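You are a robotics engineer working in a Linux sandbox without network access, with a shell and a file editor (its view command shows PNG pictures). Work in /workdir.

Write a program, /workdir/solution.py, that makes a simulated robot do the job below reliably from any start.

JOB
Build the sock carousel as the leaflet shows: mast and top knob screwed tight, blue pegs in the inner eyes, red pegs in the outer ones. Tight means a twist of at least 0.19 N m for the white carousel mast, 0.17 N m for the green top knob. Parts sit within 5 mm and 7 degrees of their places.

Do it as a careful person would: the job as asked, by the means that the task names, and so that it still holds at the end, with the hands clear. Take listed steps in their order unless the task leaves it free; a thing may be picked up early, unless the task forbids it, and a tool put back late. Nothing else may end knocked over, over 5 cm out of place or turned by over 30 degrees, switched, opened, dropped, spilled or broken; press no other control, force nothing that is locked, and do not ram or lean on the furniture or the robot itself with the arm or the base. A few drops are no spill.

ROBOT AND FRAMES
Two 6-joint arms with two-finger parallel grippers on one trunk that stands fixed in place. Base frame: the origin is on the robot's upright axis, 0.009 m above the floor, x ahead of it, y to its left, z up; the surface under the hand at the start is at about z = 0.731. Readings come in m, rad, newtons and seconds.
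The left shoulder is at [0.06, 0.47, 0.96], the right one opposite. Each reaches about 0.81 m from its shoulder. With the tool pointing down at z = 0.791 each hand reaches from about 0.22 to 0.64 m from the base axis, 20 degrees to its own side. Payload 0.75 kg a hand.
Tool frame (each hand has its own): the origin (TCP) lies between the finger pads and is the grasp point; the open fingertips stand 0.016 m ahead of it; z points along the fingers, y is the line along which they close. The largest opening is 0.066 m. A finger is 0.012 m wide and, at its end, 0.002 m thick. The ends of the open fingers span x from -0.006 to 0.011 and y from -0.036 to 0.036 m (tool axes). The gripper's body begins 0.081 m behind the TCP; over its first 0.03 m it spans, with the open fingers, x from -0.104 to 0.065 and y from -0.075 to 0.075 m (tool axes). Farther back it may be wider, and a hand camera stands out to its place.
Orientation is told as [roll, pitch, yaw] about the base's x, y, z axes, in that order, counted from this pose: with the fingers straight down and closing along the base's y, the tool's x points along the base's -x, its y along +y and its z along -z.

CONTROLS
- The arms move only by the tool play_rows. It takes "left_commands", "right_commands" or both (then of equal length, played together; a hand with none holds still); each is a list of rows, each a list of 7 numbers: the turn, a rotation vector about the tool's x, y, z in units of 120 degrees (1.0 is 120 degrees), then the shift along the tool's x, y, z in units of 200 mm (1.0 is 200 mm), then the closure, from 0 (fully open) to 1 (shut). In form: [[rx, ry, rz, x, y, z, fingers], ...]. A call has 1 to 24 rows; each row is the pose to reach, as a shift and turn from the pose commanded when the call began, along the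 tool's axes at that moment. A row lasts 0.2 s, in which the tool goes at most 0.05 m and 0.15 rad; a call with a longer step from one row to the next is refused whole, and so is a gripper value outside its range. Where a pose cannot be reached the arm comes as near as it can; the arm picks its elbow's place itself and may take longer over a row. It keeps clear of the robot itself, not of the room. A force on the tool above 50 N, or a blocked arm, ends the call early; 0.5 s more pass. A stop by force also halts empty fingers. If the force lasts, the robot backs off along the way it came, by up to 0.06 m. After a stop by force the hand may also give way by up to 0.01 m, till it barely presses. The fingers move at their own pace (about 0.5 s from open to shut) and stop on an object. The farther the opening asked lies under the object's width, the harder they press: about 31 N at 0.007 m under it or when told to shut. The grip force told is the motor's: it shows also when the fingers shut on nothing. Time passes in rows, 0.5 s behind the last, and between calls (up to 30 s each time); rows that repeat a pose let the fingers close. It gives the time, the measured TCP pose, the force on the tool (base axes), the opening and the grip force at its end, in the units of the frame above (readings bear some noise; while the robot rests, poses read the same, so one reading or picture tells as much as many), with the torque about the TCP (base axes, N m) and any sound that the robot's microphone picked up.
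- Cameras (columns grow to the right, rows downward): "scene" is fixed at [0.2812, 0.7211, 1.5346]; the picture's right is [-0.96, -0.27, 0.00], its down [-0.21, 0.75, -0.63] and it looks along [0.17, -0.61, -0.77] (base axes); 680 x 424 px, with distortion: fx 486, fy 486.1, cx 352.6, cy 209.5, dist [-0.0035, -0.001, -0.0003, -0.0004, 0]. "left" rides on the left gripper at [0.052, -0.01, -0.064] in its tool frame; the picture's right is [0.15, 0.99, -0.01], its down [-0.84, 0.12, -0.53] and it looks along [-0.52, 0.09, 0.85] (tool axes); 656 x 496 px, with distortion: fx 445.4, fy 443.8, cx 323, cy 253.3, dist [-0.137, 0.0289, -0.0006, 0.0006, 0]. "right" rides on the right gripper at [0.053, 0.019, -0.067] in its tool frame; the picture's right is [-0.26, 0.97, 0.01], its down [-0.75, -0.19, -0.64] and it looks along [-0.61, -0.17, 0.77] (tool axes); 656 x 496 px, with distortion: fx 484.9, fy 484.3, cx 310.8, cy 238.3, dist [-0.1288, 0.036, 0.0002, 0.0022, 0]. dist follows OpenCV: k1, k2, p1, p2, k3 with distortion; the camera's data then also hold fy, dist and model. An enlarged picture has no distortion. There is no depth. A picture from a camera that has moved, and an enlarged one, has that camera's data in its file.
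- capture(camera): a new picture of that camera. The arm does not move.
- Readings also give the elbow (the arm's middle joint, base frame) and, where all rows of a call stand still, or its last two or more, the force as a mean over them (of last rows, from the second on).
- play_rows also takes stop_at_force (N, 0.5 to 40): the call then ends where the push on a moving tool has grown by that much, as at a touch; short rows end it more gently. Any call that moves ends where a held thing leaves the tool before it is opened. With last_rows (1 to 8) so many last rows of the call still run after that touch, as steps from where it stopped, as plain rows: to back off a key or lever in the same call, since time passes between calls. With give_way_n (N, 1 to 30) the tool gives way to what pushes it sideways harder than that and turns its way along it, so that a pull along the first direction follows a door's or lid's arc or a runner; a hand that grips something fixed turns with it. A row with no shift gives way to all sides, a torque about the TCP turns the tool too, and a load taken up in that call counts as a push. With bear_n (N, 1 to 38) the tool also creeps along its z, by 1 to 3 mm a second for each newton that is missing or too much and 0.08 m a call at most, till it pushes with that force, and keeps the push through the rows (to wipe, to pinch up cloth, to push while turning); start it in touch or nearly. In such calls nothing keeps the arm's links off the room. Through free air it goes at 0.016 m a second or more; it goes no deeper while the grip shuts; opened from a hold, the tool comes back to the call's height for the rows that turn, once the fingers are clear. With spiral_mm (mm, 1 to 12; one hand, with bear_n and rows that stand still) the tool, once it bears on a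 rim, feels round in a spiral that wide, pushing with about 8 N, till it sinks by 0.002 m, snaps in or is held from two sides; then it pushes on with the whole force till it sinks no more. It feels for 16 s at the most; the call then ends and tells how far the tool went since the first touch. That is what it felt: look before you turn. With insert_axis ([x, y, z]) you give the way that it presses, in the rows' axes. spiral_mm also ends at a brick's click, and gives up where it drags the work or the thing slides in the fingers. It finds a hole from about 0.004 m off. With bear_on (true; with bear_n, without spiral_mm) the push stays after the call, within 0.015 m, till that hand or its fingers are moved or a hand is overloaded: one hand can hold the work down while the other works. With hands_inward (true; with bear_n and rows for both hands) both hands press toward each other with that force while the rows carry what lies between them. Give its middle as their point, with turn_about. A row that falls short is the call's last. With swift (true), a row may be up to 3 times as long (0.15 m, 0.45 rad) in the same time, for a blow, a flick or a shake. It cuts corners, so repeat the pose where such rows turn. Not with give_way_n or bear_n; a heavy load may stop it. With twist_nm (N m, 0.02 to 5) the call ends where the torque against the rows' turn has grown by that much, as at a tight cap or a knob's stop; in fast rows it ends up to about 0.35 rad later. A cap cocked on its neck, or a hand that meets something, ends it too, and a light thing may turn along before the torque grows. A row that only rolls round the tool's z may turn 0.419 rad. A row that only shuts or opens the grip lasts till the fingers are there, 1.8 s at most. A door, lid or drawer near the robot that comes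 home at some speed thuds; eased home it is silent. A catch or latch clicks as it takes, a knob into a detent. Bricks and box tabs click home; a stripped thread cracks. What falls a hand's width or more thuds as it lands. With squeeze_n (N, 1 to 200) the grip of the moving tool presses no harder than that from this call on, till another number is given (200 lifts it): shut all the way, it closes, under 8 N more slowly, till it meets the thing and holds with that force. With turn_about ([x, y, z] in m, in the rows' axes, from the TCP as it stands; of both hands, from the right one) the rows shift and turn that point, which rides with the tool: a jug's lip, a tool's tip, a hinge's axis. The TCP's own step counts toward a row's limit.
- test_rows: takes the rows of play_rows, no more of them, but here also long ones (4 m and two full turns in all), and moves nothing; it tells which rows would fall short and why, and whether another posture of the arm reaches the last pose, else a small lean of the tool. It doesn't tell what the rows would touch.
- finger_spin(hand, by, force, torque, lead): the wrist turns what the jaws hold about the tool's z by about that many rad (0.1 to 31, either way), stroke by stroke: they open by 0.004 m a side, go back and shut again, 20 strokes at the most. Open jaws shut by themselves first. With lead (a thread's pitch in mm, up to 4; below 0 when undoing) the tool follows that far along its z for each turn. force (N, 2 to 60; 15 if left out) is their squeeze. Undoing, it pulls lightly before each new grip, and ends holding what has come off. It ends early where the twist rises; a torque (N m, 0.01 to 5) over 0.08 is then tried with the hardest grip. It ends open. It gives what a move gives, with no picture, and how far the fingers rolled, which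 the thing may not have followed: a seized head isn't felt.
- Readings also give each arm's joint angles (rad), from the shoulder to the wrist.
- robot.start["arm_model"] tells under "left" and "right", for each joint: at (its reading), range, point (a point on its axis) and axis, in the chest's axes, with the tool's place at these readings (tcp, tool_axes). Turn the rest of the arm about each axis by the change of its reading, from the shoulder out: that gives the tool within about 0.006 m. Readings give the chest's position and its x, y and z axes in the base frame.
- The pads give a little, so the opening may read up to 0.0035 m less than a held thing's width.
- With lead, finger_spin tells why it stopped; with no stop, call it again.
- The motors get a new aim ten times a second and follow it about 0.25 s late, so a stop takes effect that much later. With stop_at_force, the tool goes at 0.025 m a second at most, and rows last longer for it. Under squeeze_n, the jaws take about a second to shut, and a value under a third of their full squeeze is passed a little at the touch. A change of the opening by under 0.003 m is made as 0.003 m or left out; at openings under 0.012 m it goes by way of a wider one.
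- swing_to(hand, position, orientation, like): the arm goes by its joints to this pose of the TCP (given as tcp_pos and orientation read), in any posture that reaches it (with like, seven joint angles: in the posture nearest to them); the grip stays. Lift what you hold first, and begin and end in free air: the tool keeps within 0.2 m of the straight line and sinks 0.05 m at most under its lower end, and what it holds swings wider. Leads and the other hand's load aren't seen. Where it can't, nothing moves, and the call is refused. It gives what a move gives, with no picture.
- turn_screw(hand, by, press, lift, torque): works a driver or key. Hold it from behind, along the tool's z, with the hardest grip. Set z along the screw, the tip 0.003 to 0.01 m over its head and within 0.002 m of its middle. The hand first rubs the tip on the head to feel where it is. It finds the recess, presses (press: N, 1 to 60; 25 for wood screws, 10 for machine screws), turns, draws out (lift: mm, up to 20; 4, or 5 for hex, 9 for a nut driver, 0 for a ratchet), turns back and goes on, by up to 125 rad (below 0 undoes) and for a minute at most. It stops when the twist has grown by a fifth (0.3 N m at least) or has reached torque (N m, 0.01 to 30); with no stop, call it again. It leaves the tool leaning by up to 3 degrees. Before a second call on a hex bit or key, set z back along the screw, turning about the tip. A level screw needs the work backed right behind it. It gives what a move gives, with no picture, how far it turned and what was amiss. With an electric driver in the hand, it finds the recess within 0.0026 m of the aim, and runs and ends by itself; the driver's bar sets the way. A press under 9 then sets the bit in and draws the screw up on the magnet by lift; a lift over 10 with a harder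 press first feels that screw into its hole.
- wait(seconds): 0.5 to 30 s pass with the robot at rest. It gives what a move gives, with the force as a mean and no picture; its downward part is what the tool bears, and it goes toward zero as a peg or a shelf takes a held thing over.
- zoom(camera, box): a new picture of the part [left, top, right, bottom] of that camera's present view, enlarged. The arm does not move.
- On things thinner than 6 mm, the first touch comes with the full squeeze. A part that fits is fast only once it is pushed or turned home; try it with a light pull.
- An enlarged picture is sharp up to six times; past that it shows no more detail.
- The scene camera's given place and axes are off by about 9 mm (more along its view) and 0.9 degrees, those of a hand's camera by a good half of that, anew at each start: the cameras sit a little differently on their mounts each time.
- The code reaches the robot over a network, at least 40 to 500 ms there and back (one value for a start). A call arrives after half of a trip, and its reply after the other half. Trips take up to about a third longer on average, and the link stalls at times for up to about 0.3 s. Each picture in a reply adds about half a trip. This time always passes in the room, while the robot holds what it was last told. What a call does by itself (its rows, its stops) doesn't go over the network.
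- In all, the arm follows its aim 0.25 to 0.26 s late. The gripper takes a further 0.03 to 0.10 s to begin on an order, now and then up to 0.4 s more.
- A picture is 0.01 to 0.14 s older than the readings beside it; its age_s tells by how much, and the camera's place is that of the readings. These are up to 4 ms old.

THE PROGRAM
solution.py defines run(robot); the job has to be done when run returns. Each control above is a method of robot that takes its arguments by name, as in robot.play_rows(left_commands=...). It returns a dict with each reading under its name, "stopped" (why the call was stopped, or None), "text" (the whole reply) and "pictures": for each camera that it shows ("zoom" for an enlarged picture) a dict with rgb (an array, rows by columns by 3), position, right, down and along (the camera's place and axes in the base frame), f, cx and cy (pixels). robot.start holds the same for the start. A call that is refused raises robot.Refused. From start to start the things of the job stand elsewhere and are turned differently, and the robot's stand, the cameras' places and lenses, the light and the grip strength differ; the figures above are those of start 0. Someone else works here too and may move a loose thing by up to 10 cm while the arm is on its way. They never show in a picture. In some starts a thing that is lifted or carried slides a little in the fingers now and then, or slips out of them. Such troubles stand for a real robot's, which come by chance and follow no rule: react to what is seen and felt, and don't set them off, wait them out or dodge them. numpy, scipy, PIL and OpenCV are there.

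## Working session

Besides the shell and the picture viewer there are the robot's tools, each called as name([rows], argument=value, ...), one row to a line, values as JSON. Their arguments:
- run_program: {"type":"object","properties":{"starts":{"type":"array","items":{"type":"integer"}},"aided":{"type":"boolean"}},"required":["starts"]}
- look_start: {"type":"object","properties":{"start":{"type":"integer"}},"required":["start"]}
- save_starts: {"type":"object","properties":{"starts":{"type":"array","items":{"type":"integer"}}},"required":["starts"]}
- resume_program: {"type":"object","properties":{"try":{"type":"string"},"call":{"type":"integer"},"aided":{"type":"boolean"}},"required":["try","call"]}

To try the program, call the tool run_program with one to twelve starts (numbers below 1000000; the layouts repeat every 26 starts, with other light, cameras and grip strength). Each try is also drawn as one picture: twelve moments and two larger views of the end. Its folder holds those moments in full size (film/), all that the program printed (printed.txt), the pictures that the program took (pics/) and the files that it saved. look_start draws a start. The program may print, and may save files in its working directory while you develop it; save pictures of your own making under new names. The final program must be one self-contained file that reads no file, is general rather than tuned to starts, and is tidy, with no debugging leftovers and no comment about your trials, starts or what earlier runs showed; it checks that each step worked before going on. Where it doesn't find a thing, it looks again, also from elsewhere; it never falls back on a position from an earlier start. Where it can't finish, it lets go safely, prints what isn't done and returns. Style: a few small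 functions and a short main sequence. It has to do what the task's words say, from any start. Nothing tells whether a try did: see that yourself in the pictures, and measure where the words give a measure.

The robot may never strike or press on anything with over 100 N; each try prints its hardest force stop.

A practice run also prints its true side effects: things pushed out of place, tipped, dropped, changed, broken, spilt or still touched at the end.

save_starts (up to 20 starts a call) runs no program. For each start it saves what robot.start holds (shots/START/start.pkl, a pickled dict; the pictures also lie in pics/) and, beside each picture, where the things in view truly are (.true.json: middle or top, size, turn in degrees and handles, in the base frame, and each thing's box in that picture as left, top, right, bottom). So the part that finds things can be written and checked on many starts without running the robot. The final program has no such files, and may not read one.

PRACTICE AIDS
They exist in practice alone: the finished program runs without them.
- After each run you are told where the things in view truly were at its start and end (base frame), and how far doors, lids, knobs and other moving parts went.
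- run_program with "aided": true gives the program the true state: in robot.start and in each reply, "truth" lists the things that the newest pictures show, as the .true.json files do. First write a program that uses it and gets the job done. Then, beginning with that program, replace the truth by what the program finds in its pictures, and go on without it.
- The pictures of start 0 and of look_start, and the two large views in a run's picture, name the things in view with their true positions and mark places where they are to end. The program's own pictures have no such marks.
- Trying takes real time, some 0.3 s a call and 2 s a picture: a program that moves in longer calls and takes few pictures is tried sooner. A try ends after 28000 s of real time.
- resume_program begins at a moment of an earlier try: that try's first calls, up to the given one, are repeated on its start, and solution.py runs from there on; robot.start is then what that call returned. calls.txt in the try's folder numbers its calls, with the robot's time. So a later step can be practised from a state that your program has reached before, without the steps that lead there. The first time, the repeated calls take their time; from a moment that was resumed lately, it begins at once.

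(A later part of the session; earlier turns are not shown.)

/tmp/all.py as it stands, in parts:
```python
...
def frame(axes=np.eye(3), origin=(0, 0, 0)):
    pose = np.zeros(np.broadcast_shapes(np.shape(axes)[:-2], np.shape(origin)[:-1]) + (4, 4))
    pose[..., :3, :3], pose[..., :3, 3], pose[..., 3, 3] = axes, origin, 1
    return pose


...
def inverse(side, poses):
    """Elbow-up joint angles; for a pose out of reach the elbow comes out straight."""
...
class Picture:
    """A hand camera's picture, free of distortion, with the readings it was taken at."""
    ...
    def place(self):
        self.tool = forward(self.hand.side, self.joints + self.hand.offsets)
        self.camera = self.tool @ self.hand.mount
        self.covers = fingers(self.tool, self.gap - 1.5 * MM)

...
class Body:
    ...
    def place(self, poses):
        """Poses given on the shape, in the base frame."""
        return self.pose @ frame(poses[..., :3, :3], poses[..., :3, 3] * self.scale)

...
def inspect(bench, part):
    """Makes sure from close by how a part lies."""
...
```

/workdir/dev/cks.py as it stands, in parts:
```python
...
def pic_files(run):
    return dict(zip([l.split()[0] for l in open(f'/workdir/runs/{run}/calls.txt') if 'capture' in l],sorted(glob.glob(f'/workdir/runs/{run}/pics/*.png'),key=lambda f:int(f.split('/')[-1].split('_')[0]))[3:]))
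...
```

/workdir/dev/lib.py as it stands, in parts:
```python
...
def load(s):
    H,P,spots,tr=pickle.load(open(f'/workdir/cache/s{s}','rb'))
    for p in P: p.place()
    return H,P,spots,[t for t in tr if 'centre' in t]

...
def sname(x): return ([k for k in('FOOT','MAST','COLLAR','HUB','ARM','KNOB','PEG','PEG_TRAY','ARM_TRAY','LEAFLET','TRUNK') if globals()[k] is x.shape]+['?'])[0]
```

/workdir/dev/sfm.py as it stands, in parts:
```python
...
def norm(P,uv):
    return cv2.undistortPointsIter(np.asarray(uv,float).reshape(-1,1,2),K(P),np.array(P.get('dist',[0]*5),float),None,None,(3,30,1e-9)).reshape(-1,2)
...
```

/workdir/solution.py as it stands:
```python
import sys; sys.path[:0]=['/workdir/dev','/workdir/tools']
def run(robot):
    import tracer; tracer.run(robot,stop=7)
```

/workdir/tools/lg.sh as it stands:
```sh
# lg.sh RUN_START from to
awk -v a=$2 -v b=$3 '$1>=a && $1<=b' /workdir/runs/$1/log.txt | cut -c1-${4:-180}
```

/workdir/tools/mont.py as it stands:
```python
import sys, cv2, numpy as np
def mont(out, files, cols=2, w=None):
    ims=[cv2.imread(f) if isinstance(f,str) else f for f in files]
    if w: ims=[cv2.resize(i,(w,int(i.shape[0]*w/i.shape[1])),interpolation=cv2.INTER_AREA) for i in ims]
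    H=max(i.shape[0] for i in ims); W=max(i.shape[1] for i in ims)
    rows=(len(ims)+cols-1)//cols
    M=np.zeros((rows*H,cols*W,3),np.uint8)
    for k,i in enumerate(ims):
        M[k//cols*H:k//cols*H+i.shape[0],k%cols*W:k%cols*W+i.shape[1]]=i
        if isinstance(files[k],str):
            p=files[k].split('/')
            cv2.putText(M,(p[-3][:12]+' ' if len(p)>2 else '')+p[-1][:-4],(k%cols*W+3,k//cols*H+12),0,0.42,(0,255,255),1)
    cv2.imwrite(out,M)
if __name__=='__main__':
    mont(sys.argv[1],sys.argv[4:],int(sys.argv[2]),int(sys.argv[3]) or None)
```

View /workdir/view/a.png

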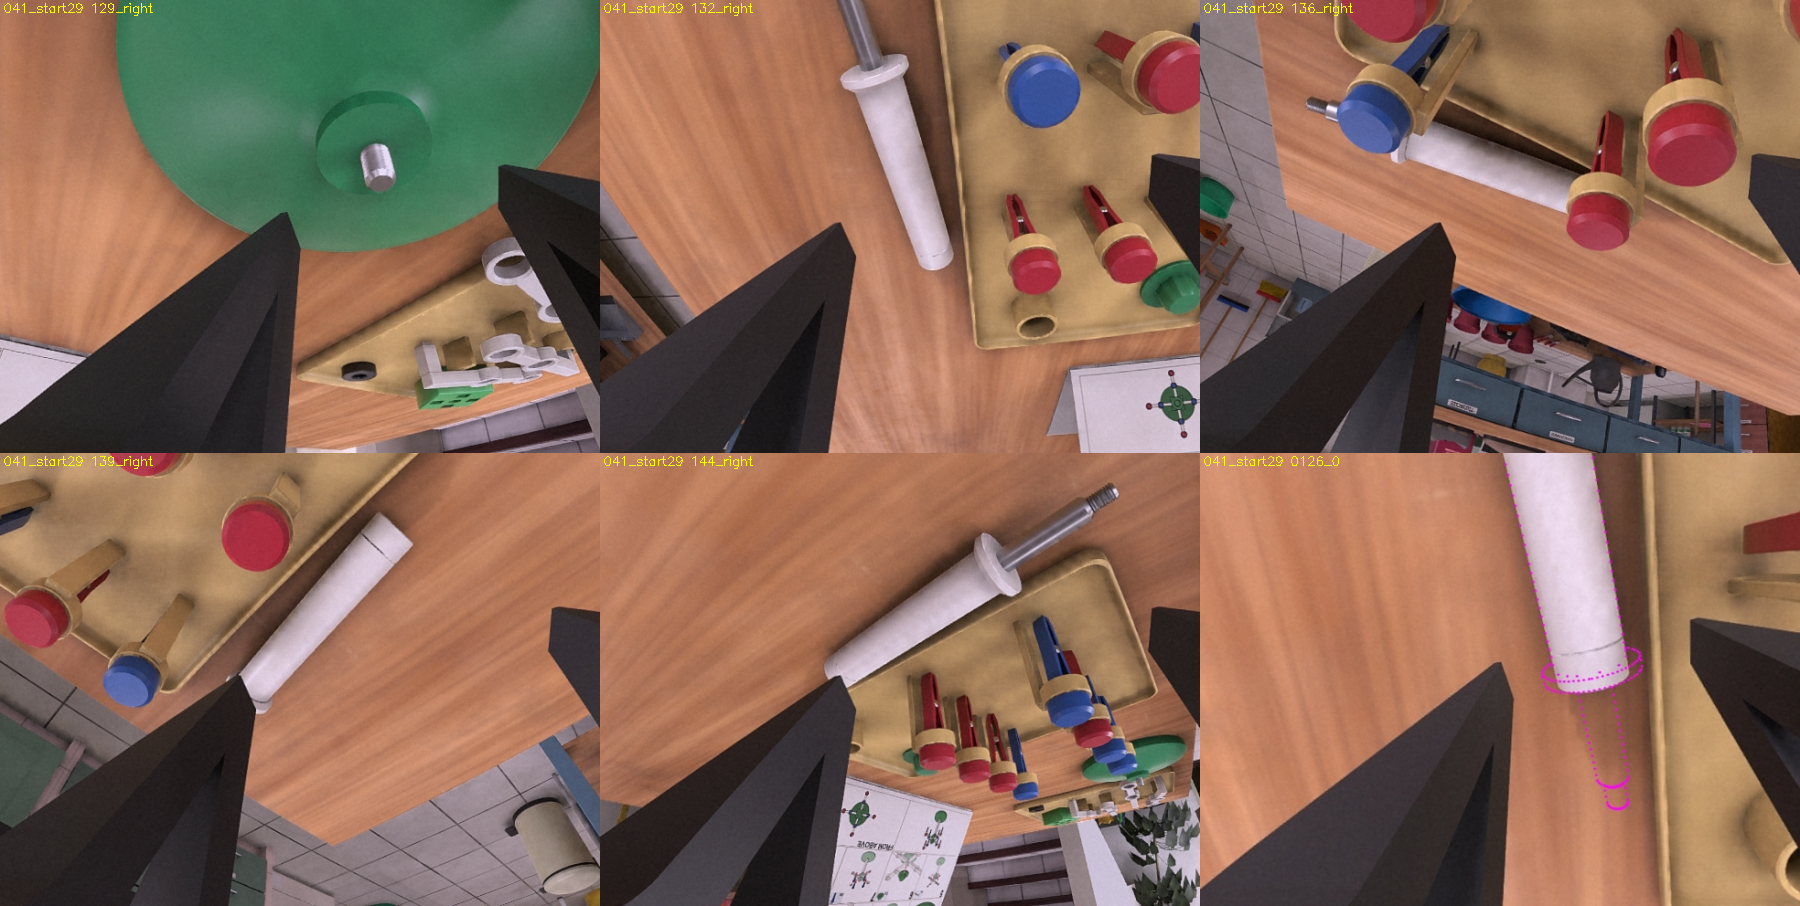

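```bash
cd /workdir; cat src/20_picture.py; cat dev/findtest.py; cat dev/cks.py; ls runs/041_start29/ck; cat runs/041_start29/pics/132_right.json; echo; grep -n "" runs/041_start29/calls.txt | sed -n 105,128p
```

```text
# ---------------------------------------------------------------- pictures

def ramp(value, low, high):
    return np.clip((value - low) / (high - low), 0, 1)


def chroma(rgb):
    return np.diff(np.log(rgb.astype(np.float32) + 8), axis=-1)


def sample(image, pixels):
    """The image's values at a 2-D array of pixel positions."""
    return cv2.remap(image, pixels.astype(np.float32), None, cv2.INTER_LINEAR, borderMode=cv2.BORDER_REPLICATE)


class Picture:
    """A hand camera's picture, free of distortion, with the readings it was taken at."""

    def __init__(self, hand, data):
        self.hand, self.joints, self.gap = hand, hand.motor_joints(), hand.gap
        self.lens = np.array([[data["f"], 0, data["cx"]], [0, data.get("fy", data["f"]), data["cy"]], [0, 0, 1]])
        self.rgb = np.ascontiguousarray(data["rgb"])
        if np.any(data.get("dist", 0)):
            self.rgb = cv2.undistort(self.rgb, self.lens, np.array(data["dist"], float))
        self.size = np.array(self.rgb.shape[1::-1])
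        self.place()

    def place(self):
        self.tool = forward(self.hand.side, self.joints + self.hand.offsets)
        self.camera = self.tool @ self.hand.mount
        self.covers = fingers(self.tool, self.gap - 1.5 * MM)

    def project(self, points):
        image = apply(inv(self.camera), points) @ self.lens.T
        return image[..., :2] / np.maximum(image[..., 2:], 1e-3)

    def shows(self, points, border=3):
        pixels = self.project(points)
        return np.all((pixels > border) & (pixels < self.size - 1 - border), axis=-1)

    def remoteness(self, point):
        """The point's distance, and more if it is out of view or behind the fingers."""
        eye = self.camera[:3, 3]
        return norm(point - eye) + ~self.shows(point) + 0.3 * any(body.blocks(point[None], eye) for body in self.covers)

    def unhidden(self):
        """1 where the hand's own fingers are not in the way."""
        mask = np.ones(self.rgb.shape[:2], np.uint8)
        for body in self.covers:
            edges = body.to_world(body.shape.edges[:, 0])
            pixels = self.project(np.r_[edges, edges - 15 * MM * body.axis])
            cv2.fillConvexPoly(mask, cv2.convexHull(pixels[abs(pixels).max(1) < 3e4].astype(np.int32)), 0)
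        return cv2.erode(mask, np.ones((9, 9))).astype(np.float32)

    def likeness(self, colour, rgb):
        """From 0 to 1: how much these pixel values look like that colour."""
        green, blue = np.moveaxis(chroma(rgb) - self.hand.colour_cast, -1, 0)
        if colour == "red":
            return ramp(0.4 * np.minimum(blue, 0) - green, 0.43, 0.7)
        if colour == "blue":
            return ramp(blue, 0.1, 0.3) * ramp(green, -0.05, 0.1)
        if colour == "green":
            return ramp(green, 0.05, 0.25) * ramp(-blue, -0.08, 0.04)
        if colour == "white":
            return ramp(np.hypot(green, 0.6 * blue), 0.22, 0.12) * ramp(rgb[..., 1] * 1.0, 70, 130)
        return ramp(rgb.max(-1) * 1.0, 120, 80) * ramp(np.hypot(green, 0.6 * blue), 0.3, 0.18)


import sys; sys.path[:0]=['/workdir/dev','/workdir/tools']
from lib import *
for s in map(int,sys.argv[1:]):
    H,P,spots,tr=load(s); t0=time.time()
    lf=find_leaflet(spots)
    for h in H: white_balance(h,P,lf[0])
    m=Body(FOOT,'green',np.eye(4)); foot=m.at(next(guesses(m,P,np.arange(.72,.81,VOXEL),CELLS[...,0]>0,lf))[0]); fit([foot],P,reach=12*MM,slack=(0,0,0,.02,.02,.02,.1)); f=fit([foot],P,slack=(0,0,0,.02,.02,.02,.1)).share
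    ft=[t for t in tr if 'foot' in t['name']][0]; off=foot.point(0,0,23)-ft['centre']; z=foot.point()[2]
    v=plan_view(P,z+.004); T=find_table(v,foot); v=plan_view(P,z+.009); trays=[find_tray(v,(T>.009)&(sg*(CELLS[...,1]-foot.point()[1])>.08),S,foot) for sg,S in((1,ARM_TRAY),(-1,PEG_TRAY))]
    o='%d foot %.2f scale %.3f %.0fs'%(s,f,foot.scale/true_scale(tr),time.time()-t0)
    known=lf+trays+[foot]
    for name,n in (('green square hub',1),('green top knob',1),('black thrust collar',1),('white carousel mast',1),('white carousel arm',4),('blue swivel peg',4),('red swivel peg',4)):
        S,c,zz=KINDS[name]; t0=time.time(); o+=' |'+name[-4:]
        B=find(Body(S,c,np.eye(4),foot.scale),n,P,z+np.arange(0,.15,VOXEL),T>0,known); dt=time.time()-t0; known+=B
        for b in B:
            c0=b.point((S.low+S.high)[0]/2/MM,0,zz)-off
            d=min([norm(c0-t['centre']) for t in tr if t['name']==name] or [-.001])
            o+=' %d/%.0f/%d'%(fit([b],closest(P,b.core),known).share*100,d*1000,angle_between(b.axis,Z)/DEG)
        o+=' %.0fs'%dt
    print(o); pickle.dump((known,trays,T),open(f'cache/k{s}','wb'))
"checkpoints with the picture taken just before each"
import sys,json; sys.path[:0]=['/workdir/dev']
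import lib; from lib import *
def pic_files(run):
    return dict(zip([l.split()[0] for l in open(f'/workdir/runs/{run}/calls.txt') if 'capture' in l],sorted(glob.glob(f'/workdir/runs/{run}/pics/*.png'),key=lambda f:int(f.split('/')[-1].split('_')[0]))[3:]))
def cases(run):
    files=pic_files(run)
    for l in open(f'/workdir/runs/{run}/log.txt'):
        if 'look_back ->' in l:
            n,t=l.split()[:2]; f=f'/workdir/runs/{run}/ck/{t}.pkl'; g=files[n]
            if os.path.exists(f):
                b=pickle.load(open(f,'rb')); h=b.hands['right' in g]
                d=json.load(open(g[:-3]+'json')); d['rgb']=cv2.imread(g)[...,::-1]
                yield n,b,Picture(h,d),l.split('->')[1].strip()
1128.3.pkl
131.1.pkl
1318.2.pkl
427.3.pkl
617.9.pkl
942.4.pkl
{"position": [0.4053, -0.3795, 0.9519], "right": [-0.043, 0.999, -0.0015], "down": [0.7735, 0.0343, 0.6328], "along": [0.6323, 0.0261, -0.7743], "f": 400.1, "cx": 337.6, "cy": 255.9, "fy": 398.5, "dist": [-0.1506, 0.0395, 0.0, -0.0004, 0], "model": "radial", "age_s": 0.024}
105:105 197.0 s play_rows
106:106 198.6 s play_rows
107:107 198.8 s capture
108:108 204.3 s play_rows
109:109 205.2 s swing_to
110:110 205.3 s capture
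111:111 208.9 s play_rows
112:112 209.7 s swing_to
113:113 209.9 s capture
114:114 213.8 s play_rows
115:115 214.6 s swing_to
116:116 214.8 s capture
117:117 220.3 s play_rows
118:118 223.6 s play_rows
119:119 224.4 s swing_to
120:120 224.6 s capture
121:121 227.9 s play_rows
122:122 228.8 s swing_to
123:123 228.9 s capture
124:124 236.7 s play_rows
125:125 237.5 s swing_to
126:126 237.6 s capture
127:127 239.7 s play_rows
128:128 239.8 s capture
```

```bash
cd /workdir; cat dev/trace.py 2>/dev/null || ls dev; cat tools/dev.sh
```

```text
__pycache__
cal0.py
cks.py
dims.py
findtest.py
grav.py
hand0.py
kin.py
lib.py
lib0.py
mess.py
mock.py
models.py
pegx.py
pushx.py
refail.py
selfx.py
sfm.py
tracer.py
# tools/dev.sh "args of tracer.run"
cat > /workdir/solution.py <<EOF
import sys; sys.path[:0]=['/workdir/dev','/workdir/tools']
def run(robot):
    import tracer; tracer.run(robot,$1)
EOF
```

```bash
cd /workdir; cat dev/tracer.py; cat dev/lib.py | head -90
```

```text
"development wrapper: logs to log.txt, overlays to fits/, checkpoints to ck/ ; resume via RESUME file lookup by time"
import os,sys,time,pickle,glob,traceback
SRC=os.environ.get('SRC')
import lib; from lib import *
F=open('log.txt','w'); os.makedirs('fits',exist_ok=True); os.makedirs('ck',exist_ok=True)
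class S: n=0; t=0; truth=[]; bench=None; depth=0; t0=time.time()
def log(*a): print('%4d %6.1f'%(S.n,S.t),' '*S.depth+' '.join(map(str,a)),file=F,flush=True)
class Proxy:
    def __init__(s,r): s._r=r; s.start=r.start; s.Refused=r.Refused
    def __getattr__(s,k):
        def f(**kw):
            S.n+=1
            try: r=getattr(s._r,k)(**kw)
            except s.Refused as e: log('REFUSED',k,str(e)[:300]); raise
            S.t=r.get('t',S.t)
            if k=='capture': S.truth=[t for t in r.get('truth',[]) if 'centre' in t]; TR[S.n]=S.truth
            else:
                ex=' '.join(l for l in r['text'].split('\n') if not l.startswith(('left','right','chest','t:','stops so far')))
                if r['stopped'] or 'heard' in ex or ex.strip(): log('NOTE',k,ex[:200] or r['stopped'])
            return r
        return f
def mm(v): return '('+' '.join('%.1f'%x for x in np.ravel(v)*1000)+')'
def dg(v): return '<'+' '.join('%.1f'%x for x in np.ravel(v)/DEG)+'>'
def wrapf(name,pre=None,post=None):
    f=getattr(lib,name)
    def g(*a,**k):
        x=pre(*a,**k) if pre else ''
        if x is not None: log(name,x)
        S.depth+=1
        try: r=f(*a,**k)
        except Failed as e:
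            if not hasattr(e,'seen'): e.seen=1; log('FAILED in',name,e)
            raise
        finally: S.depth-=1
        if post: log(name,'->',post(r,*a,**k))
        return r
    setattr(lib,name,g)
def terr(b):
    o=[true_body(t,b.scale) for t in S.truth if t['name'] in KINDS and KINDS[t['name']][:2]==(b.shape,b.colour)]
    if not o: return 'no truth' if S.truth else ''
    z=[v[2] for v in KINDS.values() if v[0] is b.shape][0]; x=(b.shape.low+b.shape.high)[0]/2/MM
    return 'err'+mm(min((b.point(x,0,z)-t.point(x,0,z) for t in o),key=norm))
_fit=lib.fit
def fit2(bodies,pics,others=(),*a,_f=None,**k):
    p0=bodies[0].pose.copy(); c0=bodies[0].core; m=(_f or _fit)(bodies,pics,others,*a,**k); b=bodies[0]
    if len(pics)<=3 and sname(b)!='?' and S.t>120:
        log('fit',sname(b)+('x%d'%len(bodies) if len(bodies)>1 else '')+('/%dp'%len(pics) if len(pics)>1 else ''),'%.2f'%getattr(m,'share',m),mm(b.core-c0),dg(rotvec(b.pose@inv(p0))),terr(b))
        for i,p in enumerate(pics):
            if not hasattr(p,'marks'): p.marks={}; p.fn='fits/%04d_%d.jpg'%(S.n,i)
            p.marks[b.shape,len(bodies)>1]=np.vstack([p.project(x.to_world(x.shape.edges[outline(x,p,[*bodies,*others,*p.covers])[0][::2],0])) for x in bodies])
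            im=p.rgb[...,::-1].copy()
            for (_,many),us in p.marks.items():
                for u in us: cv2.circle(im,tuple(np.round(u*16).astype(int).tolist()),12,(255,255,0) if many else (255,0,255),-1,cv2.LINE_AA,4)
            cv2.imwrite(p.fn,im)
    return m
lib.fit=fit2
_best=lib.best_fit
def best2(*a):
    lib.fit=_fit
    try: return fit2(*a,_f=_best)
    finally: lib.fit=fit2
lib.best_fit=best2
def mv(m):
    if m.cost==np.inf: return 'none'
    return '%s cost %.1f at %s tilt %.0f q%s'%(m.hand.side,m.cost,mm(m.pose[:3,3]),angle_between(m.pose[:3,2],-Z)/DEG,inverse(m.hand.side,m.pose))
def hs(h): return 'F%s T%s gap %.1f'%(h.read('force'),h.read('ft_torque'),h.gap*1000)
def stock(b): return 'foot %s scale %.3f '%(mm(b.foot.point()),b.foot.scale)+' '.join('%s%s/%.0f/%.2f'%(sname(x),mm(x.core),angle_between(x.axis,Z)/DEG,x.share) for x in b.loose)
wrapf('approach',lambda b,m:(sname(m.body) if m.body else '')+' '+mv(m),lambda r,b,m:hs(m.hand))
wrapf('shut_on',lambda *a:None,lambda r,h,w,*a:'w %.1f '%(w*1000)+hs(h))
wrapf('line_up',lambda b,m,st,n:mv(m)+' nudge'+mm(n),lambda r,b,m,st,n:'off'+mm((m.hand.tool@m.hand.hold-r@m.hand.hold)[:3,3]))
wrapf('lower',lambda *a:None,lambda r,h,g:'left %.1f off%s %s '%(r*1000,mm((h.tool@h.hold-g@h.hold)[:3,3]),dg(rotvec(h.tool@inv(g))))+hs(h))
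wrapf('has_entered',lambda *a:None,lambda r,*a:str(r))
wrapf('run_down',lambda *a:None,lambda r,h:'%s roll %.2f '%(r,h.joints[5])+hs(h))
wrapf('pull_tight',lambda *a:None,lambda r,h:'%s roll %.2f '%(r,h.joints[5])+hs(h))
wrapf('best_stand',lambda *a:None,lambda r,b:'%s -> %s gain %.2f'%(mm(b.foot.point()),mm(r[0]),r[1]))
wrapf('inspect',lambda b,p:sname(p)+mm(p.core),lambda r,b,p:mm(p.core)+str(p.axis)+terr(p))
for n in('get_bearings','take_stock'): wrapf(n,None,lambda r,b,*a:stock(b))
for n in('put_down','free_hands','spin_carousel','screw_home','press_home','put_on','hand_over','look_into','drag_foot','watch_load'):
    if hasattr(lib,n): wrapf(n)
def push2(h,pose,way,most,_f=lib.push_along):
    o=[]; p=h.press
    def g(f,*a): r=p(f,*a); o.append('%d/%.0f:%.1f'%(f,h.read('force')[2],1000*(pose-h.tool)[:3,3]@way)); g.d=(h.tool-pose)[:3,3] if f else g.d; return r
    h.press=g
    try: _f(h,pose,way,most)
    finally: del h.press
    log('push',*o,mm(g.d))
lib.push_along=push2
wrapf('is_in_seat',lambda *a:None,lambda r,b,st,s,p,P:'%s rel%s tilt %.1f'%(r,mm(apply(inv(s.base.place(s.pose)),p.core)-p.shape.core*p.scale),angle_between(s.base.place(s.pose)[:3,2],p.axis)/DEG))
_settle=Hand.settle
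def settle2(h,pose,tolerance=MM,point=0*Z):
    e=[]; f=h.follow; err=lambda:apply(h.tool,point)-apply(pose,point); e.append(err())
    def g(*a,**k): r=f(*a,**k); e.append(err()); SET.append((h.side,a[0][-1],h.trim.copy(),h.joints,inverse(h.side,h.aim)+h.offsets)); return r
    SET.append((h.side,None,None,h.joints,inverse(h.side,h.aim)+h.offsets))
    h.follow=g
    try: ok=_settle(h,pose,tolerance,point)
    finally: del h.follow
    if len(e)>4: log('settle %.1f'%(tolerance*1000),' '.join('%.1f'%(norm(x)*1000) for x in e),mm(e[-1]))
    return ok
SET=[]; Hand.settle=settle2
Bench.__getstate__=lambda s:{k:v for k,v in s.__dict__.items() if k!='errors'}
def ck(b,*a,**k):
    pickle.dump(b,open('ck/%.1f.pkl'%S.t,'wb')); return 'CKPT '+(a[-1].name if a and isinstance(a[-1],Step) else '')+' real %.0f'%(time.time()-S.t0)
wrapf('advance',ck)
_survey=lib.survey
def survey2(b):
    P=_survey(b)
    if b.built: pickle.dump((b,P),open('survey%04d.pkl'%S.n,'wb'))
    return P
lib.survey=survey2
def keep(name):
    f=getattr(lib,name)
    def g(*a):
        poses=[(x,x.pose) for x in a[0].bodies()]
        try: return f(*a)
        except Failed:
            pickle.dump((name,a,poses,S.truth),open('fail%04d.pkl'%S.n,'wb')); raise
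    setattr(lib,name,g)
for n in('locate','locate_carousel'): keep(n)
TR={}
def verdict():
    pickle.dump(TR,open('truths.pkl','wb'))
    log('TILTS',*['%s %.0f'%(t['name'][:1]+t['name'].split()[-1],t['tilt']) for t in S.truth if t['name'] in KINDS and t['centre'][2]>.85])
class Stop(Exception): pass
def run(robot,resume=None,upto=None,stop=99):
    _f=lib.free_hands; S.fails=0
    def fh(*a,**k):
        S.fails+=1
        if S.fails>=stop: raise Stop
        return _f(*a,**k)
    lib.free_hands=fh
    R=Proxy(robot); S.t=robot.start['t']
    if upto:
        _d=lib.is_done; lib.is_done=lambda b,st:_d(b,st) or [s.name for s in STEPS].index(st.name)>=upto
    try:
        if S.t>0:
            b=pickle.load(open(min(glob.glob('/workdir/%s/ck/*'%resume),key=lambda f:abs(float(f.split('/')[-1][:-4])-S.t)),'rb')); b.errors=(Failed,robot.Refused)
            rep=dict(robot.start) if 'left_orientation' in robot.start else b.hands[0].reply
            for h in b.hands: h.robot=R; h.reply=rep; h.parked=PARKED*MIRROR[h.side]
            Bench.__init__=lambda s,r:s.__dict__.update(b.__dict__)
            b.__dict__.setdefault('not_home',{})
            lib.get_bearings=lambda b:None; lib.raise_hands=lambda b:None
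        lib.run(R)
    except Stop: pass
    except Exception: log(traceback.format_exc()); print(traceback.format_exc()[-600:])
    verdict()
    import resource; log('END real %.0f cpu %.0f rss %d'%(time.time()-S.t0,time.process_time(),resource.getrusage(0).ru_maxrss/1024))
import glob,pickle,os,sys,time
for f in sorted(glob.glob('/workdir/src/*.py')): exec(compile(open(f).read(),f,'exec'))
np.set_printoptions(precision=2,suppress=True,linewidth=200)
Hand.__getstate__=lambda s:{k:({a:b for a,b in v.items() if a!='pictures'} if k=='reply' else v) for k,v in s.__dict__.items() if k!='robot'}
def draw(p,bodies,k=1):
    im=cv2.resize(p.rgb[...,::-1],None,fx=k,fy=k,interpolation=cv2.INTER_CUBIC)
    for b in list(bodies):
        ch,bo=outline(b,p,list(bodies)+p.covers)
        for u,f in zip(p.project(b.to_world(b.shape.edges[ch,0])),bo): cv2.circle(im,tuple(np.round(((u+.5)*k-.5)*16).astype(int).tolist()),14,(255,0,255) if f else (255,255,0),-1,cv2.LINE_AA,4)
    return im
def start_key(robot): return '%08x'%(int(robot.start['pictures']['left']['f']*1000+robot.start['pictures']['right']['cx']*7919e1)%2**32)
def dev_hands(robot):
    "calibrated, parked hands + truth list (cached per start)"
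    H=[Hand(robot,s) for s in('left','right')]; fn='/workdir/cache/%s.pkl'%start_key(robot)
    for h in H: h.travel(h.goal-.25*np.eye(6)[1]); h.travel(PARKED*MIRROR[h.side]); h.anchor()
    if not os.path.exists(fn):
        pics=[]; tr=list(robot.start.get('truth',[]))
        for h in H:
            for q in SURVEY:
                h.travel(q*MIRROR[h.side]); r=robot.capture(camera=h.side); pics.append(Picture(h,r['pictures'][h.side]))
                for t in r.get('truth',[]):
                    if 'centre' in t and not any(o['name']==t['name'] and norm(np.subtract(o['centre'],t['centre']))<.02 for o in tr if 'centre' in o): tr.append(t)
            h.travel(PARKED*MIRROR[h.side])
        spots=calibrate(H,pics); pickle.dump((H,pics,spots,tr),open(fn,'wb'))
    H0,pics,spots,tr=pickle.load(open(fn,'rb'))
    for h,g in zip(H,H0): h.offsets,h.mount=g.offsets,g.mount; h.travel(PARKED*MIRROR[h.side]); h.anchor()
    for p in pics: p.hand=H[p.hand.side=='right']; p.place()
    return H,pics,spots,[t for t in tr if 'centre' in t]
KINDS={'weighted carousel foot':(FOOT,'green',23),'green square hub':(HUB,'green',14),'black thrust collar':(COLLAR,'black',4.5),'green top knob':(KNOB,'green',11.4),'red swivel peg':(PEG,'red',35.7),'blue swivel peg':(PEG,'blue',35.7),'white carousel mast':(MAST,'white',96.5),'white carousel arm':(ARM,'white',14)}
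def true_scale(tr): return [t for t in tr if 'foot' in t['name']][0]['size'][0]/.15
def true_body(t,scale):
    S,c,z=KINDS[t['name']]; b=Body(S,c,frame(rot(t['yaw']*DEG*Z)),scale); b.pose=shift(t['centre']-b.point((S.low+S.high)[0]/2/MM,0,z))@b.pose; return b
def checkpoint(robot,name,state):
    r=robot.wait(seconds=.5); pickle.dump(state,open('/workdir/ckpt/%s.pkl'%ck_key(r),'wb')); print('CKPT',name,'t',r['t'])
def ck_key(r): return '%.1f_%d'%(r['t'],round(1000*np.sum(np.abs(r['left_joint angles'])+np.abs(r['right_joint angles']))))
def restore(robot):
    fs=glob.glob('/workdir/ckpt/%.1f_*.pkl'%robot.start['t']); k=int(ck_key(robot.start).split('_')[1])
    return pickle.load(open(min(fs,key=lambda f:abs(int(f[:-4].split('_')[-1])-k)),'rb'))
def _shape_reduce(s):
    n=[k for k in('FOOT','MAST','COLLAR','HUB','ARM','KNOB','PEG','PEG_TRAY','ARM_TRAY','LEAFLET','TRUNK') if globals()[k] is s]
    return (_shape,(n[0],)) if n else (Shape,s.lofts)
def _shape(n): return globals()[n]
Shape.__reduce__=_shape_reduce
def say(h,tag=''):
    t=h.reply['text']; extra=[l for l in t.split('\n') if not l.startswith(('left','right','chest','t:'))]
    print(tag,'t',h.reply['t'],'p',h.tool[:3,3]*1000,'F',h.read('force'),'T',h.read('ft_torque'),'gap %.1f'%(h.gap*1000),h.read('grip_force'),h.reply['stopped'],' '.join(extra)[:400])
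def tell(robot,h,*names):
    for t in robot.capture(camera=h.side)['truth']:
        if any(n in t['name'] for n in names): print('   truth',t['name'][-6:],t['centre'],t['yaw'],t['tilt'])
def snap(name,ps,bodies=()):
    sys.path.insert(0,'/workdir/tools'); from mont import mont
    mont(name+'.png',[draw(p,bodies) for p in ps],min(len(ps),3),420)

def load(s):
    H,P,spots,tr=pickle.load(open(f'/workdir/cache/s{s}','rb'))
    for p in P: p.place()
    return H,P,spots,[t for t in tr if 'centre' in t]

def closest(P,c): return sorted((p for p in P if p.shows(c)),key=lambda p:norm(p.camera[:3,3]-c))[:8]
def why(b,h,poses,gap,ign=()):
    "what limits a series of poses"
    q=inverse(h.side,poses); c,r=hand_balls(h,q,gap,False); o='jr %s'%joint_room(q)
    for x in b.bodies(h.load,*ign):
        d=x.distance(c.reshape(-1,3)).reshape(c.shape[:-1])-r
        if d.min()<.002: o+=' %s:%.1f@%s'%(sname(x),d.min()*1000,tuple(map(int,np.unravel_index(d.argmin(),d.shape))))
    return o+' floor %.1f'%((c[...,2]-r-b.height).min()*1000)
def sname(x): return ([k for k in('FOOT','MAST','COLLAR','HUB','ARM','KNOB','PEG','PEG_TRAY','ARM_TRAY','LEAFLET','TRUNK') if globals()[k] is x.shape]+['?'])[0]
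```

```bash
cd /workdir; cat > dev/insp.py <<'EOF'
"offline replay of inspect() calls"
import sys,json; sys.path[:0]=['/workdir/dev','/workdir/tools']
import lib; from lib import *
from cks import pic_files
def pic(b,g):
    h=b.hands['right' in g]; d=json.load(open(g[:-3]+'json')); d['rgb']=cv2.imread(g)[...,::-1]
    p=Picture(h,d); cam=frame(Rotation.from_matrix(np.c_[d['right'],d['down'],d['along']]).as_matrix(),d['position'])
    p.joints=inverse(h.side,cam@inv(h.told_mount)); p.gap=.066; p.place(); return p
def cases(run):
    files=pic_files(run)
    for l in open(f'/workdir/runs/{run}/log.txt'):
        w=l.split()
        if 'CKPT' in l: ck=w[1]
        if len(w)>3 and w[2]=='inspect':
            if w[3]!='->': n0=int(w[0]); kind=w[3].split('(')[0]; c=np.array(l.split('(')[1].split(')')[0].split(),float)/1000
            else:
                b=pickle.load(open(f'/workdir/runs/{run}/ck/{ck}.pkl','rb'))
                yield n0,b,min((x for x in b.loose if sname(x)==kind),key=lambda x:norm(x.core-c)),[pic(b,files[str(n)]) for n in range(n0+1,int(w[0])+1) if str(n) in files],l.split('->')[1].strip()
if __name__=='__main__':
    _f=lib.fit
    def f(bs,*a,**k):
        m=_f(bs,*a,**k); print('    ',(bs[0].core*1000).round(),bs[0].axis,'%.2f %.0f'%m); return m
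    lib.fit=f
    for run in sys.argv[1:]:
        for n,b,part,P,l in cases(run.split('/')[-1]):
            print(run,n,l); lib.look_around=lambda *a:P
            try: lib.inspect(b,part); print('  =>',(part.core*1000).round(1),part.axis)
            except Failed as e: print(e)
EOF
grep -l "inspect ->" runs/04*/log.txt runs/03[789]*/log.txt; OMP_NUM_THREADS=1 python dev/insp.py $(grep -l "inspect ->" runs/041*/log.txt | xargs -n1 dirname)
```

```text
runs/041_start29/log.txt
runs/041_start33/log.txt
runs/041_start34/log.txt
runs/041_start36/log.txt
runs/041_start38/log.txt
runs/041_start9/log.txt
runs/037_start3/log.txt
runs/037_start4/log.txt
runs/038_start10/log.txt
runs/038_start4/log.txt
runs/038_start6/log.txt
runs/038_start7/log.txt
runs/038_start9/log.txt
runs/041_start29 107 (517.4 -386.7 745.8)[ 0.94  0.33 -0.04]err(51.9 17.4 -4.0)
     [ 518. -387.  745.] [ 0.95  0.32 -0.04] 0.69 327
     [ 523. -385.  745.] [-0.95 -0.32  0.04] 0.89 914
  => [ 523.4 -385.3  744.9] [-0.95 -0.32  0.04]
runs/041_start29 323 (648.2 91.0 748.6)[-0.15 -0.99  0.05]err(-5.2 -15.6 1.8)
     [648.  91. 747.] [0.11 0.99 0.02] 0.42 261
     [649.  91. 747.] [-0.15 -0.99  0.04] 0.42 333
     [647.  78. 748.] [-0.15 -0.99  0.04] 0.32 143
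     [646.  94. 749.] [0.06 1.   0.06] 0.39 57
     [651. 106. 747.] [-0.15 -0.99  0.04] 0.85 818
     [645. 102. 752.] [0.05 1.   0.08] 0.41 6
     [639.  99. 765.] [ 0.68  0.71 -0.19] 0.04 -149
     [646. 101. 757.] [ 0.2   0.96 -0.18] 0.29 93
     [641. 106. 760.] [-0.28 -0.93  0.23] 0.10 -45
     [637. 105. 761.] [-0.48  0.84  0.25] 0.04 -430
     [636. 111. 763.] [ 0.47 -0.87 -0.18] 0.05 -318
     [633. 104. 760.] [-0.83 -0.49  0.25] 0.02 -293
     [635.  86. 770.] [ 0.01 -0.98 -0.2 ] 0.11 -268
     [637.  84. 769.] [-0.09  0.96  0.27] 0.10 -295
     [627.  68. 768.] [-0.59 -0.76  0.25] 0.02 -236
     [631.  76. 764.] [ 0.47  0.86 -0.22] 0.04 -180
     [632.  65. 771.] [ 0.7  -0.67 -0.23] 0.03 -300
     [624.  68. 769.] [-0.78  0.58  0.24] 0.01 -606
     [635.  87. 769.] [-0.   -0.98 -0.19] 0.12 -235
     [637.  81. 768.] [-0.11  0.96  0.26] 0.08 -355
     [637.  84. 768.] [ 0.48  0.85 -0.2 ] 0.05 -173
     [624.  76. 773.] [-0.6  -0.76  0.24] 0.02 -231
     [631.  75. 776.] [ 0.7  -0.68 -0.22] 0.03 -339
     [638.  93. 768.] [-0.78  0.57  0.24] 0.01 -533
  => [648.6  91.1 747.4] [-0.15 -0.99  0.04]
runs/041_start33 131 (505.0 -461.6 754.2)[-1.    0.01  0.03]err(-2.5 -0.0 3.8)
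     [ 505. -462.  753.] [-1.    0.01  0.03] 0.87 890
     [ 499. -461.  753.] [ 1.   -0.   -0.03] 0.67 260
  => [ 505.2 -461.9  753.2] [-1.    0.01  0.03]
runs/041_start34 1073 (360.2 -162.9 756.8)[ 0.16  0.97 -0.18]err(2.6 4.7 -0.3)
     [ 360. -163.  756.] [ 0.16  0.97 -0.17] 0.95 617
     [ 354. -153.  756.] [ 0.9  -0.4   0.15] 0.17 -184
     [ 354. -159.  753.] [0.77 0.62 0.13] 0.19 -139
     [ 369. -158.  755.] [-0.91  0.39  0.16] 0.19 -106
     [ 361. -154.  763.] [ 0.03 -0.01 -1.  ] 0.18 -159
     [ 368. -151.  756.] [-0.8  -0.58  0.15] 0.16 -175
  => [ 360.  -162.7  756.1] [ 0.16  0.97 -0.17]
runs/041_start36 910 (404.8 -320.6 749.7)[ 0.45 -0.88 -0.15]err(0.1 -2.9 -2.5)
     [ 405. -320.  750.] [ 0.46 -0.88 -0.15] 0.68 434
     [ 409. -329.  759.] [-0.  0. -1.] 0.20 -159
     [ 404. -335.  747.] [0.61 0.78 0.15] 0.16 -194
     [ 411. -320.  748.] [-0.12 -0.99  0.12] 0.17 -155
     [ 417. -327.  750.] [-0.96 -0.13 -0.25] 0.20 -160
     [ 412. -335.  751.] [-0.48  0.84 -0.24] 0.17 -116
  => [ 404.7 -320.3  749.9] [ 0.46 -0.88 -0.15]
runs/041_start38 108 (487.0 -491.5 764.3)[-0.95  0.3   0.03]err(-16.6 4.0 1.8)
     [ 499. -495.  764.] [-0.95  0.29  0.04] 0.84 892
     [ 492. -492.  764.] [ 0.96 -0.29 -0.03] 0.62 203
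  => [ 498.7 -494.7  763.6] [-0.95  0.29  0.04]
runs/041_start38 728 (532.8 -87.5 759.2)[-0.79  0.59  0.17]err(-3.8 -0.3 -0.9)
     [533. -87. 760.] [-0.78  0.59  0.18] 0.48 192
     [528. -91. 760.] [0.09 0.12 0.99] 0.14 -418
     [536. -90. 764.] [-0.07 -0.07  0.99] 0.21 -354
     [529. -84. 760.] [ 0.78 -0.55  0.3 ] 0.34 -61
     [528. -91. 765.] [-0.13 -0.17 -0.98] 0.16 -411
     [532. -84. 761.] [-0.03 -0.01 -1.  ] 0.13 -435
     [533. -87. 760.] [-0.78  0.59  0.21] 0.46 195
     [531. -86. 762.] [-0.09 -0.11  0.99] 0.14 -246
     [529. -84. 760.] [ 0.81 -0.56  0.19] 0.34 -20
     [532. -86. 761.] [-0.1  -0.14 -0.99] 0.16 -252
     [531. -84. 757.] [-0.01  0.   -1.  ] 0.09 -336
     [528. -91. 763.] [0.14 0.14 0.98] 0.10 -319
     [533. -87. 760.] [-0.78  0.59  0.21] 0.46 195
     [529. -84. 760.] [ 0.81 -0.56  0.19] 0.34 -20
     [531. -86. 762.] [-0.09 -0.11  0.99] 0.14 -238
     [531. -84. 757.] [-0.01  0.   -1.  ] 0.09 -336
     [533. -86. 762.] [-0.1  -0.14 -0.98] 0.17 -227
     [533. -86. 762.] [0.09 0.11 0.99] 0.10 -394
     [ 519. -102.  757.] [0.1  0.1  0.99] 0.23 -155
     [ 518. -101.  763.] [-0.04 -0.09  1.  ] 0.12 -461
     [521. -99. 763.] [-0.05  0.03 -1.  ] 0.18 -208
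     [ 519. -103.  763.] [-0.16 -0.19 -0.97] 0.11 -467
     [518. -99. 760.] [ 0.79 -0.56  0.25] 0.28 -115
     [525. -98. 762.] [-0.77  0.59  0.24] 0.24 -145
     [533. -87. 760.] [-0.78  0.59  0.21] 0.46 195
     [529. -84. 760.] [ 0.81 -0.56  0.19] 0.34 -20
     [531. -84. 757.] [-0.01  0.   -1.  ] 0.09 -336
     [533. -83. 763.] [-0.13 -0.22 -0.97] 0.13 -335
     [537. -80. 762.] [0.1  0.09 0.99] 0.09 -462
     [534. -82. 763.] [-0.08 -0.1   0.99] 0.12 -278
     [533. -87. 760.] [-0.78  0.59  0.21] 0.46 195
     [531. -86. 762.] [-0.09 -0.11  0.99] 0.14 -246
     [529. -84. 760.] [ 0.81 -0.56  0.19] 0.34 -20
     [532. -86. 761.] [-0.1  -0.14 -0.99] 0.16 -252
     [531. -84. 757.] [-0.01  0.   -1.  ] 0.09 -336
     [528. -91. 763.] [0.14 0.14 0.98] 0.10 -319
  => [533.1 -87.3 759.5] [-0.78  0.59  0.18]
runs/041_start9 199 (485.4 -435.6 752.0)[-0.99  0.12  0.03]err(1.8 4.1 0.5)
     [ 480. -434.  753.] [ 0.99 -0.12 -0.03] 0.56 141
     [ 485. -435.  753.] [-0.99  0.12  0.03] 0.75 799
  => [ 485.3 -435.5  752.6] [-0.99  0.12  0.03]
```

```bash
cd /workdir; sh tools/lg.sh 041_start31 395 496 150 | grep -v "fit FOOTx" | tail -60
```

```text
 433  895.5   line_up -> off(-0.5 1.3 29.4)
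 438  902.8   lower -> left 1.4 off(1.0 -1.8 1.5) <-0.6 -0.4 0.2> F[ 5.4 -9.5  4. ] T[0.22 0.01 0.04] gap 11.5
 439  902.8    fit ARM 0.79 (-5.4 6.6 6.5) <10.0 -3.2 1.0> err(-5.4 6.6 4.3)
 439  902.8    fit HUB 0.79 (-0.1 0.0 -0.6) <-0.1 0.1 -0.4> err(-1.8 0.4 -2.1)
 439  902.8   has_entered -> False
 440  906.2   line_up left cost 0.2 at (312.3 72.7 980.6) tilt 9 q[-1.01  0.29  1.45  0.    1.24 -0.  ] nudge(0.0 0.0 0.0)
 441  906.2    fit ARM 0.85 (-0.2 0.1 0.4) <-0.1 -0.1 0.0> err(-5.8 6.2 3.8)
 441  906.2    fit HUB 0.75 (-0.1 0.2 -0.3) <-0.1 0.1 -0.2> err(-1.9 0.2 -1.1)
 444  911.0    fit ARM 0.78 (0.1 -0.3 0.1) <-0.4 -0.2 0.0> err(-5.0 6.6 4.0)
 444  911.0    fit HUB 0.83 (-0.1 0.2 -0.4) <-0.1 0.1 -0.4> err(-1.8 0.0 -0.7)
 446  914.9   line_up -> off(-1.1 -0.3 30.8)
 448  918.0   lower -> left 23.5 off(-0.4 -0.4 23.5) <-0.7 -0.1 0.2> F[-0.1  2.2 19.9] T[ 0.59  0.3  -0.04] gap 11.5
 449  918.0    fit ARM 0.77 (-0.1 0.1 -0.1) <-0.4 -0.2 0.0> err(-5.2 6.5 3.6)
 449  918.0    fit HUB 0.83 (-0.0 0.1 -0.5) <-0.0 0.0 -0.4> err(-1.4 -0.8 -1.2)
 449  918.0   has_entered -> False
 450  921.0   line_up left cost 0.2 at (312.3 72.7 980.6) tilt 9 q[-1.01  0.29  1.45  0.    1.24 -0.  ] nudge(-1.0 1.5 0.0)
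 451  921.0    fit ARM 0.85 (-0.2 0.2 -0.0) <-0.4 -0.2 0.1> err(-5.8 7.1 2.2)
 451  921.0    fit HUB 0.78 (-0.1 0.2 -0.5) <-0.0 0.0 -0.3> err(-1.7 -0.4 -1.3)
 453  923.8    fit ARM 0.81 (0.3 -0.6 -0.2) <-0.7 -0.4 0.1> err(-4.7 6.4 3.4)
 453  923.8    fit HUB 0.84 (-0.0 0.1 -0.4) <-0.1 0.2 -0.3> err(-1.8 -0.7 -0.5)
 455  927.6   line_up -> off(0.3 0.6 30.5)
 457  930.5   lower -> left 24.6 off(1.0 -1.3 24.5) <-0.9 -0.6 0.1> F[ 2.9 -1.4 18.4] T[ 0.49  0.22 -0.04] gap 11.5
 458  930.5    fit ARM 0.82 (0.0 -0.1 -0.2) <-0.6 -0.3 0.0> err(-4.8 6.1 2.1)
 458  930.5    fit HUB 0.85 (-0.1 0.1 -0.4) <-0.1 0.2 -0.5> err(-2.4 -0.1 -1.2)
 458  930.5   has_entered -> False
 459  933.5   line_up left cost 0.2 at (312.3 72.7 980.6) tilt 9 q[-1.01  0.29  1.45  0.    1.24 -0.  ] nudge(1.0 -1.5 0.0)
 460  933.5    fit ARM 0.82 (-0.0 0.1 -0.2) <-0.6 -0.4 -0.0> err(-4.5 5.8 2.3)
 460  933.5    fit HUB 0.88 (-0.1 0.2 -0.4) <-0.0 0.0 -0.4> err(-1.6 0.0 -1.0)
 462  936.3    fit ARM 0.81 (-0.1 0.0 -0.1) <-0.5 -0.2 0.1> err(-4.3 5.5 1.1)
 462  936.3    fit HUB 0.82 (-0.1 0.1 -0.4) <-0.1 0.2 -0.2> err(-2.3 -0.1 -1.1)
 470  946.8    settle 0.7 1.7 1.9 1.9 2.8 2.8 2.8 2.8 2.8 2.8 (-0.3 2.2 -1.7)
 470  946.8   line_up -> off(-0.3 2.2 28.6)
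 472  950.0   lower -> left 26.3 off(-0.1 1.7 26.2) <-0.5 -0.2 0.2> F[ 0.   3.3 20.8] T[ 0.58  0.46 -0.03] gap 11.5
 473  950.0    fit ARM 0.79 (-0.1 0.2 -0.0) <-0.3 -0.2 -0.0> err(-4.8 5.8 1.1)
 473  950.0    fit HUB 0.86 (-0.0 0.1 -0.6) <-0.1 0.2 -0.4> err(-2.4 -0.2 -1.4)
 473  950.0   has_entered -> False
 474  952.9   line_up left cost 0.2 at (312.3 72.7 980.6) tilt 9 q[-1.01  0.29  1.45  0.    1.24 -0.  ] nudge(-1.5 -1.0 0.0)
 475  952.9    fit ARM 0.84 (-0.2 0.4 -0.2) <-0.3 -0.3 -0.1> err(-4.6 6.2 1.2)
 475  952.9    fit HUB 0.82 (-0.0 0.1 -0.4) <-0.0 0.1 -0.2> err(-1.6 -0.3 -1.0)
 477  955.8    fit ARM 0.82 (0.0 0.0 -0.2) <-0.3 -0.3 -0.1> err(-4.4 6.7 1.2)
 477  955.8    fit HUB 0.83 (-0.0 0.2 -0.4) <-0.1 0.1 -0.1> err(-1.5 -0.1 -0.9)
 482  962.9    settle 0.7 1.6 2.1 2.0 2.0 2.0 2.0 (0.4 1.6 -1.2)
 482  962.9   line_up -> off(0.4 1.6 29.1)
 484  966.0   lower -> left 26.7 off(0.9 0.2 26.6) <-0.8 -0.4 0.3> F[ 0.7  0.  19.3] T[ 0.57  0.3  -0.07] gap 11.5
 485  966.0    fit ARM 0.80 (-0.1 0.2 -0.0) <-0.2 -0.1 -0.0> err(-4.8 6.9 0.4)
 485  966.0    fit HUB 0.84 (-0.0 0.0 -0.5) <-0.1 0.1 -0.3> err(-1.4 -0.2 -1.4)
 485  966.0   has_entered -> False
 486  969.0   line_up left cost 0.2 at (312.3 72.7 980.6) tilt 9 q[-1.01  0.29  1.45  0.    1.24 -0.  ] nudge(1.5 1.0 0.0)
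 487  969.0    fit ARM 0.80 (0.1 -0.2 -0.1) <-0.1 -0.0 0.0> err(-5.0 6.5 0.5)
 487  969.0    fit HUB 0.82 (-0.0 0.2 -0.4) <-0.1 0.1 -0.2> err(-1.5 -0.1 -1.5)
 489  971.9    fit ARM 0.80 (0.2 -0.2 0.1) <-0.1 -0.0 -0.1> err(-4.5 6.0 0.9)
 489  971.9    fit HUB 0.85 (-0.1 0.2 -0.5) <-0.1 0.2 -0.2> err(-1.4 -0.2 -0.6)
 491  975.7   line_up -> off(0.3 0.5 30.3)
 493  978.6   lower -> left 27.0 off(1.2 -0.3 26.9) <-1.0 -0.3 0.2> F[ 0.8 -1.1 19.2] T[ 0.54  0.29 -0.06] gap 11.5
 494  978.6    fit ARM 0.82 (0.0 -0.0 0.1) <-0.1 -0.1 -0.0> err(-4.5 5.8 1.1)
 494  978.6    fit HUB 0.84 (0.0 0.1 -0.6) <-0.1 0.2 -0.3> err(-2.3 -0.3 -1.2)
 494  978.6   has_entered -> False
 495  981.6   FAILED in put_on the part would not go in
 495  981.6 free_hands 
 495  981.6 take_stock 
```

```bash
cd /workdir; sh tools/lg.sh 041_start31 412 434 150 ; F=runs/041_start31/fits; ls $F | grep "^04[2-4]"; python tools/mont.py view/a.png 3 600 $F/042*_0.jpg $F/043*_0.jpg $F/044[14]_0.jpg
```

```text
 413  859.2    fit FOOTx7 0.85 (0.5 0.5 0.3) <0.0 0.0 0.2> err(-1.7 -0.5 1.9)
 413  859.2    fit HUB 0.92 (-0.1 0.1 -0.3) <-0.0 0.1 -0.1> err(-1.8 -0.4 -1.0)
 413  859.2    fit ARM 0.85 (0.1 -0.1 0.5) <0.7 0.3 0.0> err(-2.6 -0.0 -1.7)
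 413  859.2    fit ARM 0.84 (0.1 -0.1 -4.4) <0.7 0.3 0.0> err(-2.6 -0.0 -1.6)
 413  859.2   is_in_seat -> True rel(0.0 0.0 -0.0) tilt 0.0
 413  859.2 advance CKPT white arms real 1184
 413  859.2 advance CKPT white arms real 1184
 413  859.2  approach ARM left cost 1.2 at (398.4 224.3 795.9) tilt 15 q[-0.52  0.45  1.93 -0.38  0.67  1.41]
 416  868.1   fit ARM 0.90 (0.3 -0.8 -0.2) <1.9 0.5 -0.2> err(-3.0 -0.0 -1.3)
 418  870.9   fit ARM 0.93 (-1.1 -0.4 -0.6) <1.5 0.5 0.3> err(-4.2 -0.2 -1.6)
 421  875.4  approach -> F[-0.3  0.1  3. ] T[-0.15 -0.23  0.11] gap 23.5
 422  876.7  shut_on -> w 12.6 F[ 6.4 -3.3  6.5] T[ 0.37  0.31 -0.01] gap 11.5
 424  879.5  fit ARM 0.75 (1.6 -1.1 -2.5) <-2.6 0.0 -0.9> err(-3.0 -2.4 -4.6)
 424  879.5  put_on 
 426  886.0   line_up left cost 0.2 at (312.3 72.7 980.6) tilt 9 q[-1.01  0.29  1.45  0.    1.24 -0.  ] nudge(0.0 0.0 0.0)
 427  886.0    fit ARM 0.80 (0.2 -0.8 0.3) <0.3 0.3 0.4> err(0.1 -1.9 -4.0)
 427  886.0    fit FOOTx7 0.89 (0.4 0.7 0.1) <0.0 0.0 0.1> err(-1.3 0.2 2.0)
 427  886.0    fit HUB 0.86 (-0.2 0.2 -0.2) <0.0 -0.0 -0.3> err(-1.5 0.4 -0.8)
 429  889.2    fit ARM 0.78 (-0.5 0.6 -0.2) <-0.3 0.1 0.1> err(-0.3 -1.7 -3.9)
 429  889.2    fit FOOTx7 0.83 (-0.0 0.0 0.5) <0.0 0.0 0.0> err(-1.3 0.2 2.5)
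 429  889.2    fit HUB 0.85 (-0.2 0.2 -0.4) <-0.1 0.2 -0.4> err(-1.5 0.4 -0.5)
 433  895.5    settle 0.7 2.2 1.7 1.6 1.6 1.6 (-0.5 1.3 -0.9)
 433  895.5   line_up -> off(-0.5 1.3 29.4)
0424_0.jpg
0427_0.jpg
0429_0.jpg
0439_0.jpg
0441_0.jpg
0444_0.jpg
0449_0.jpg
```

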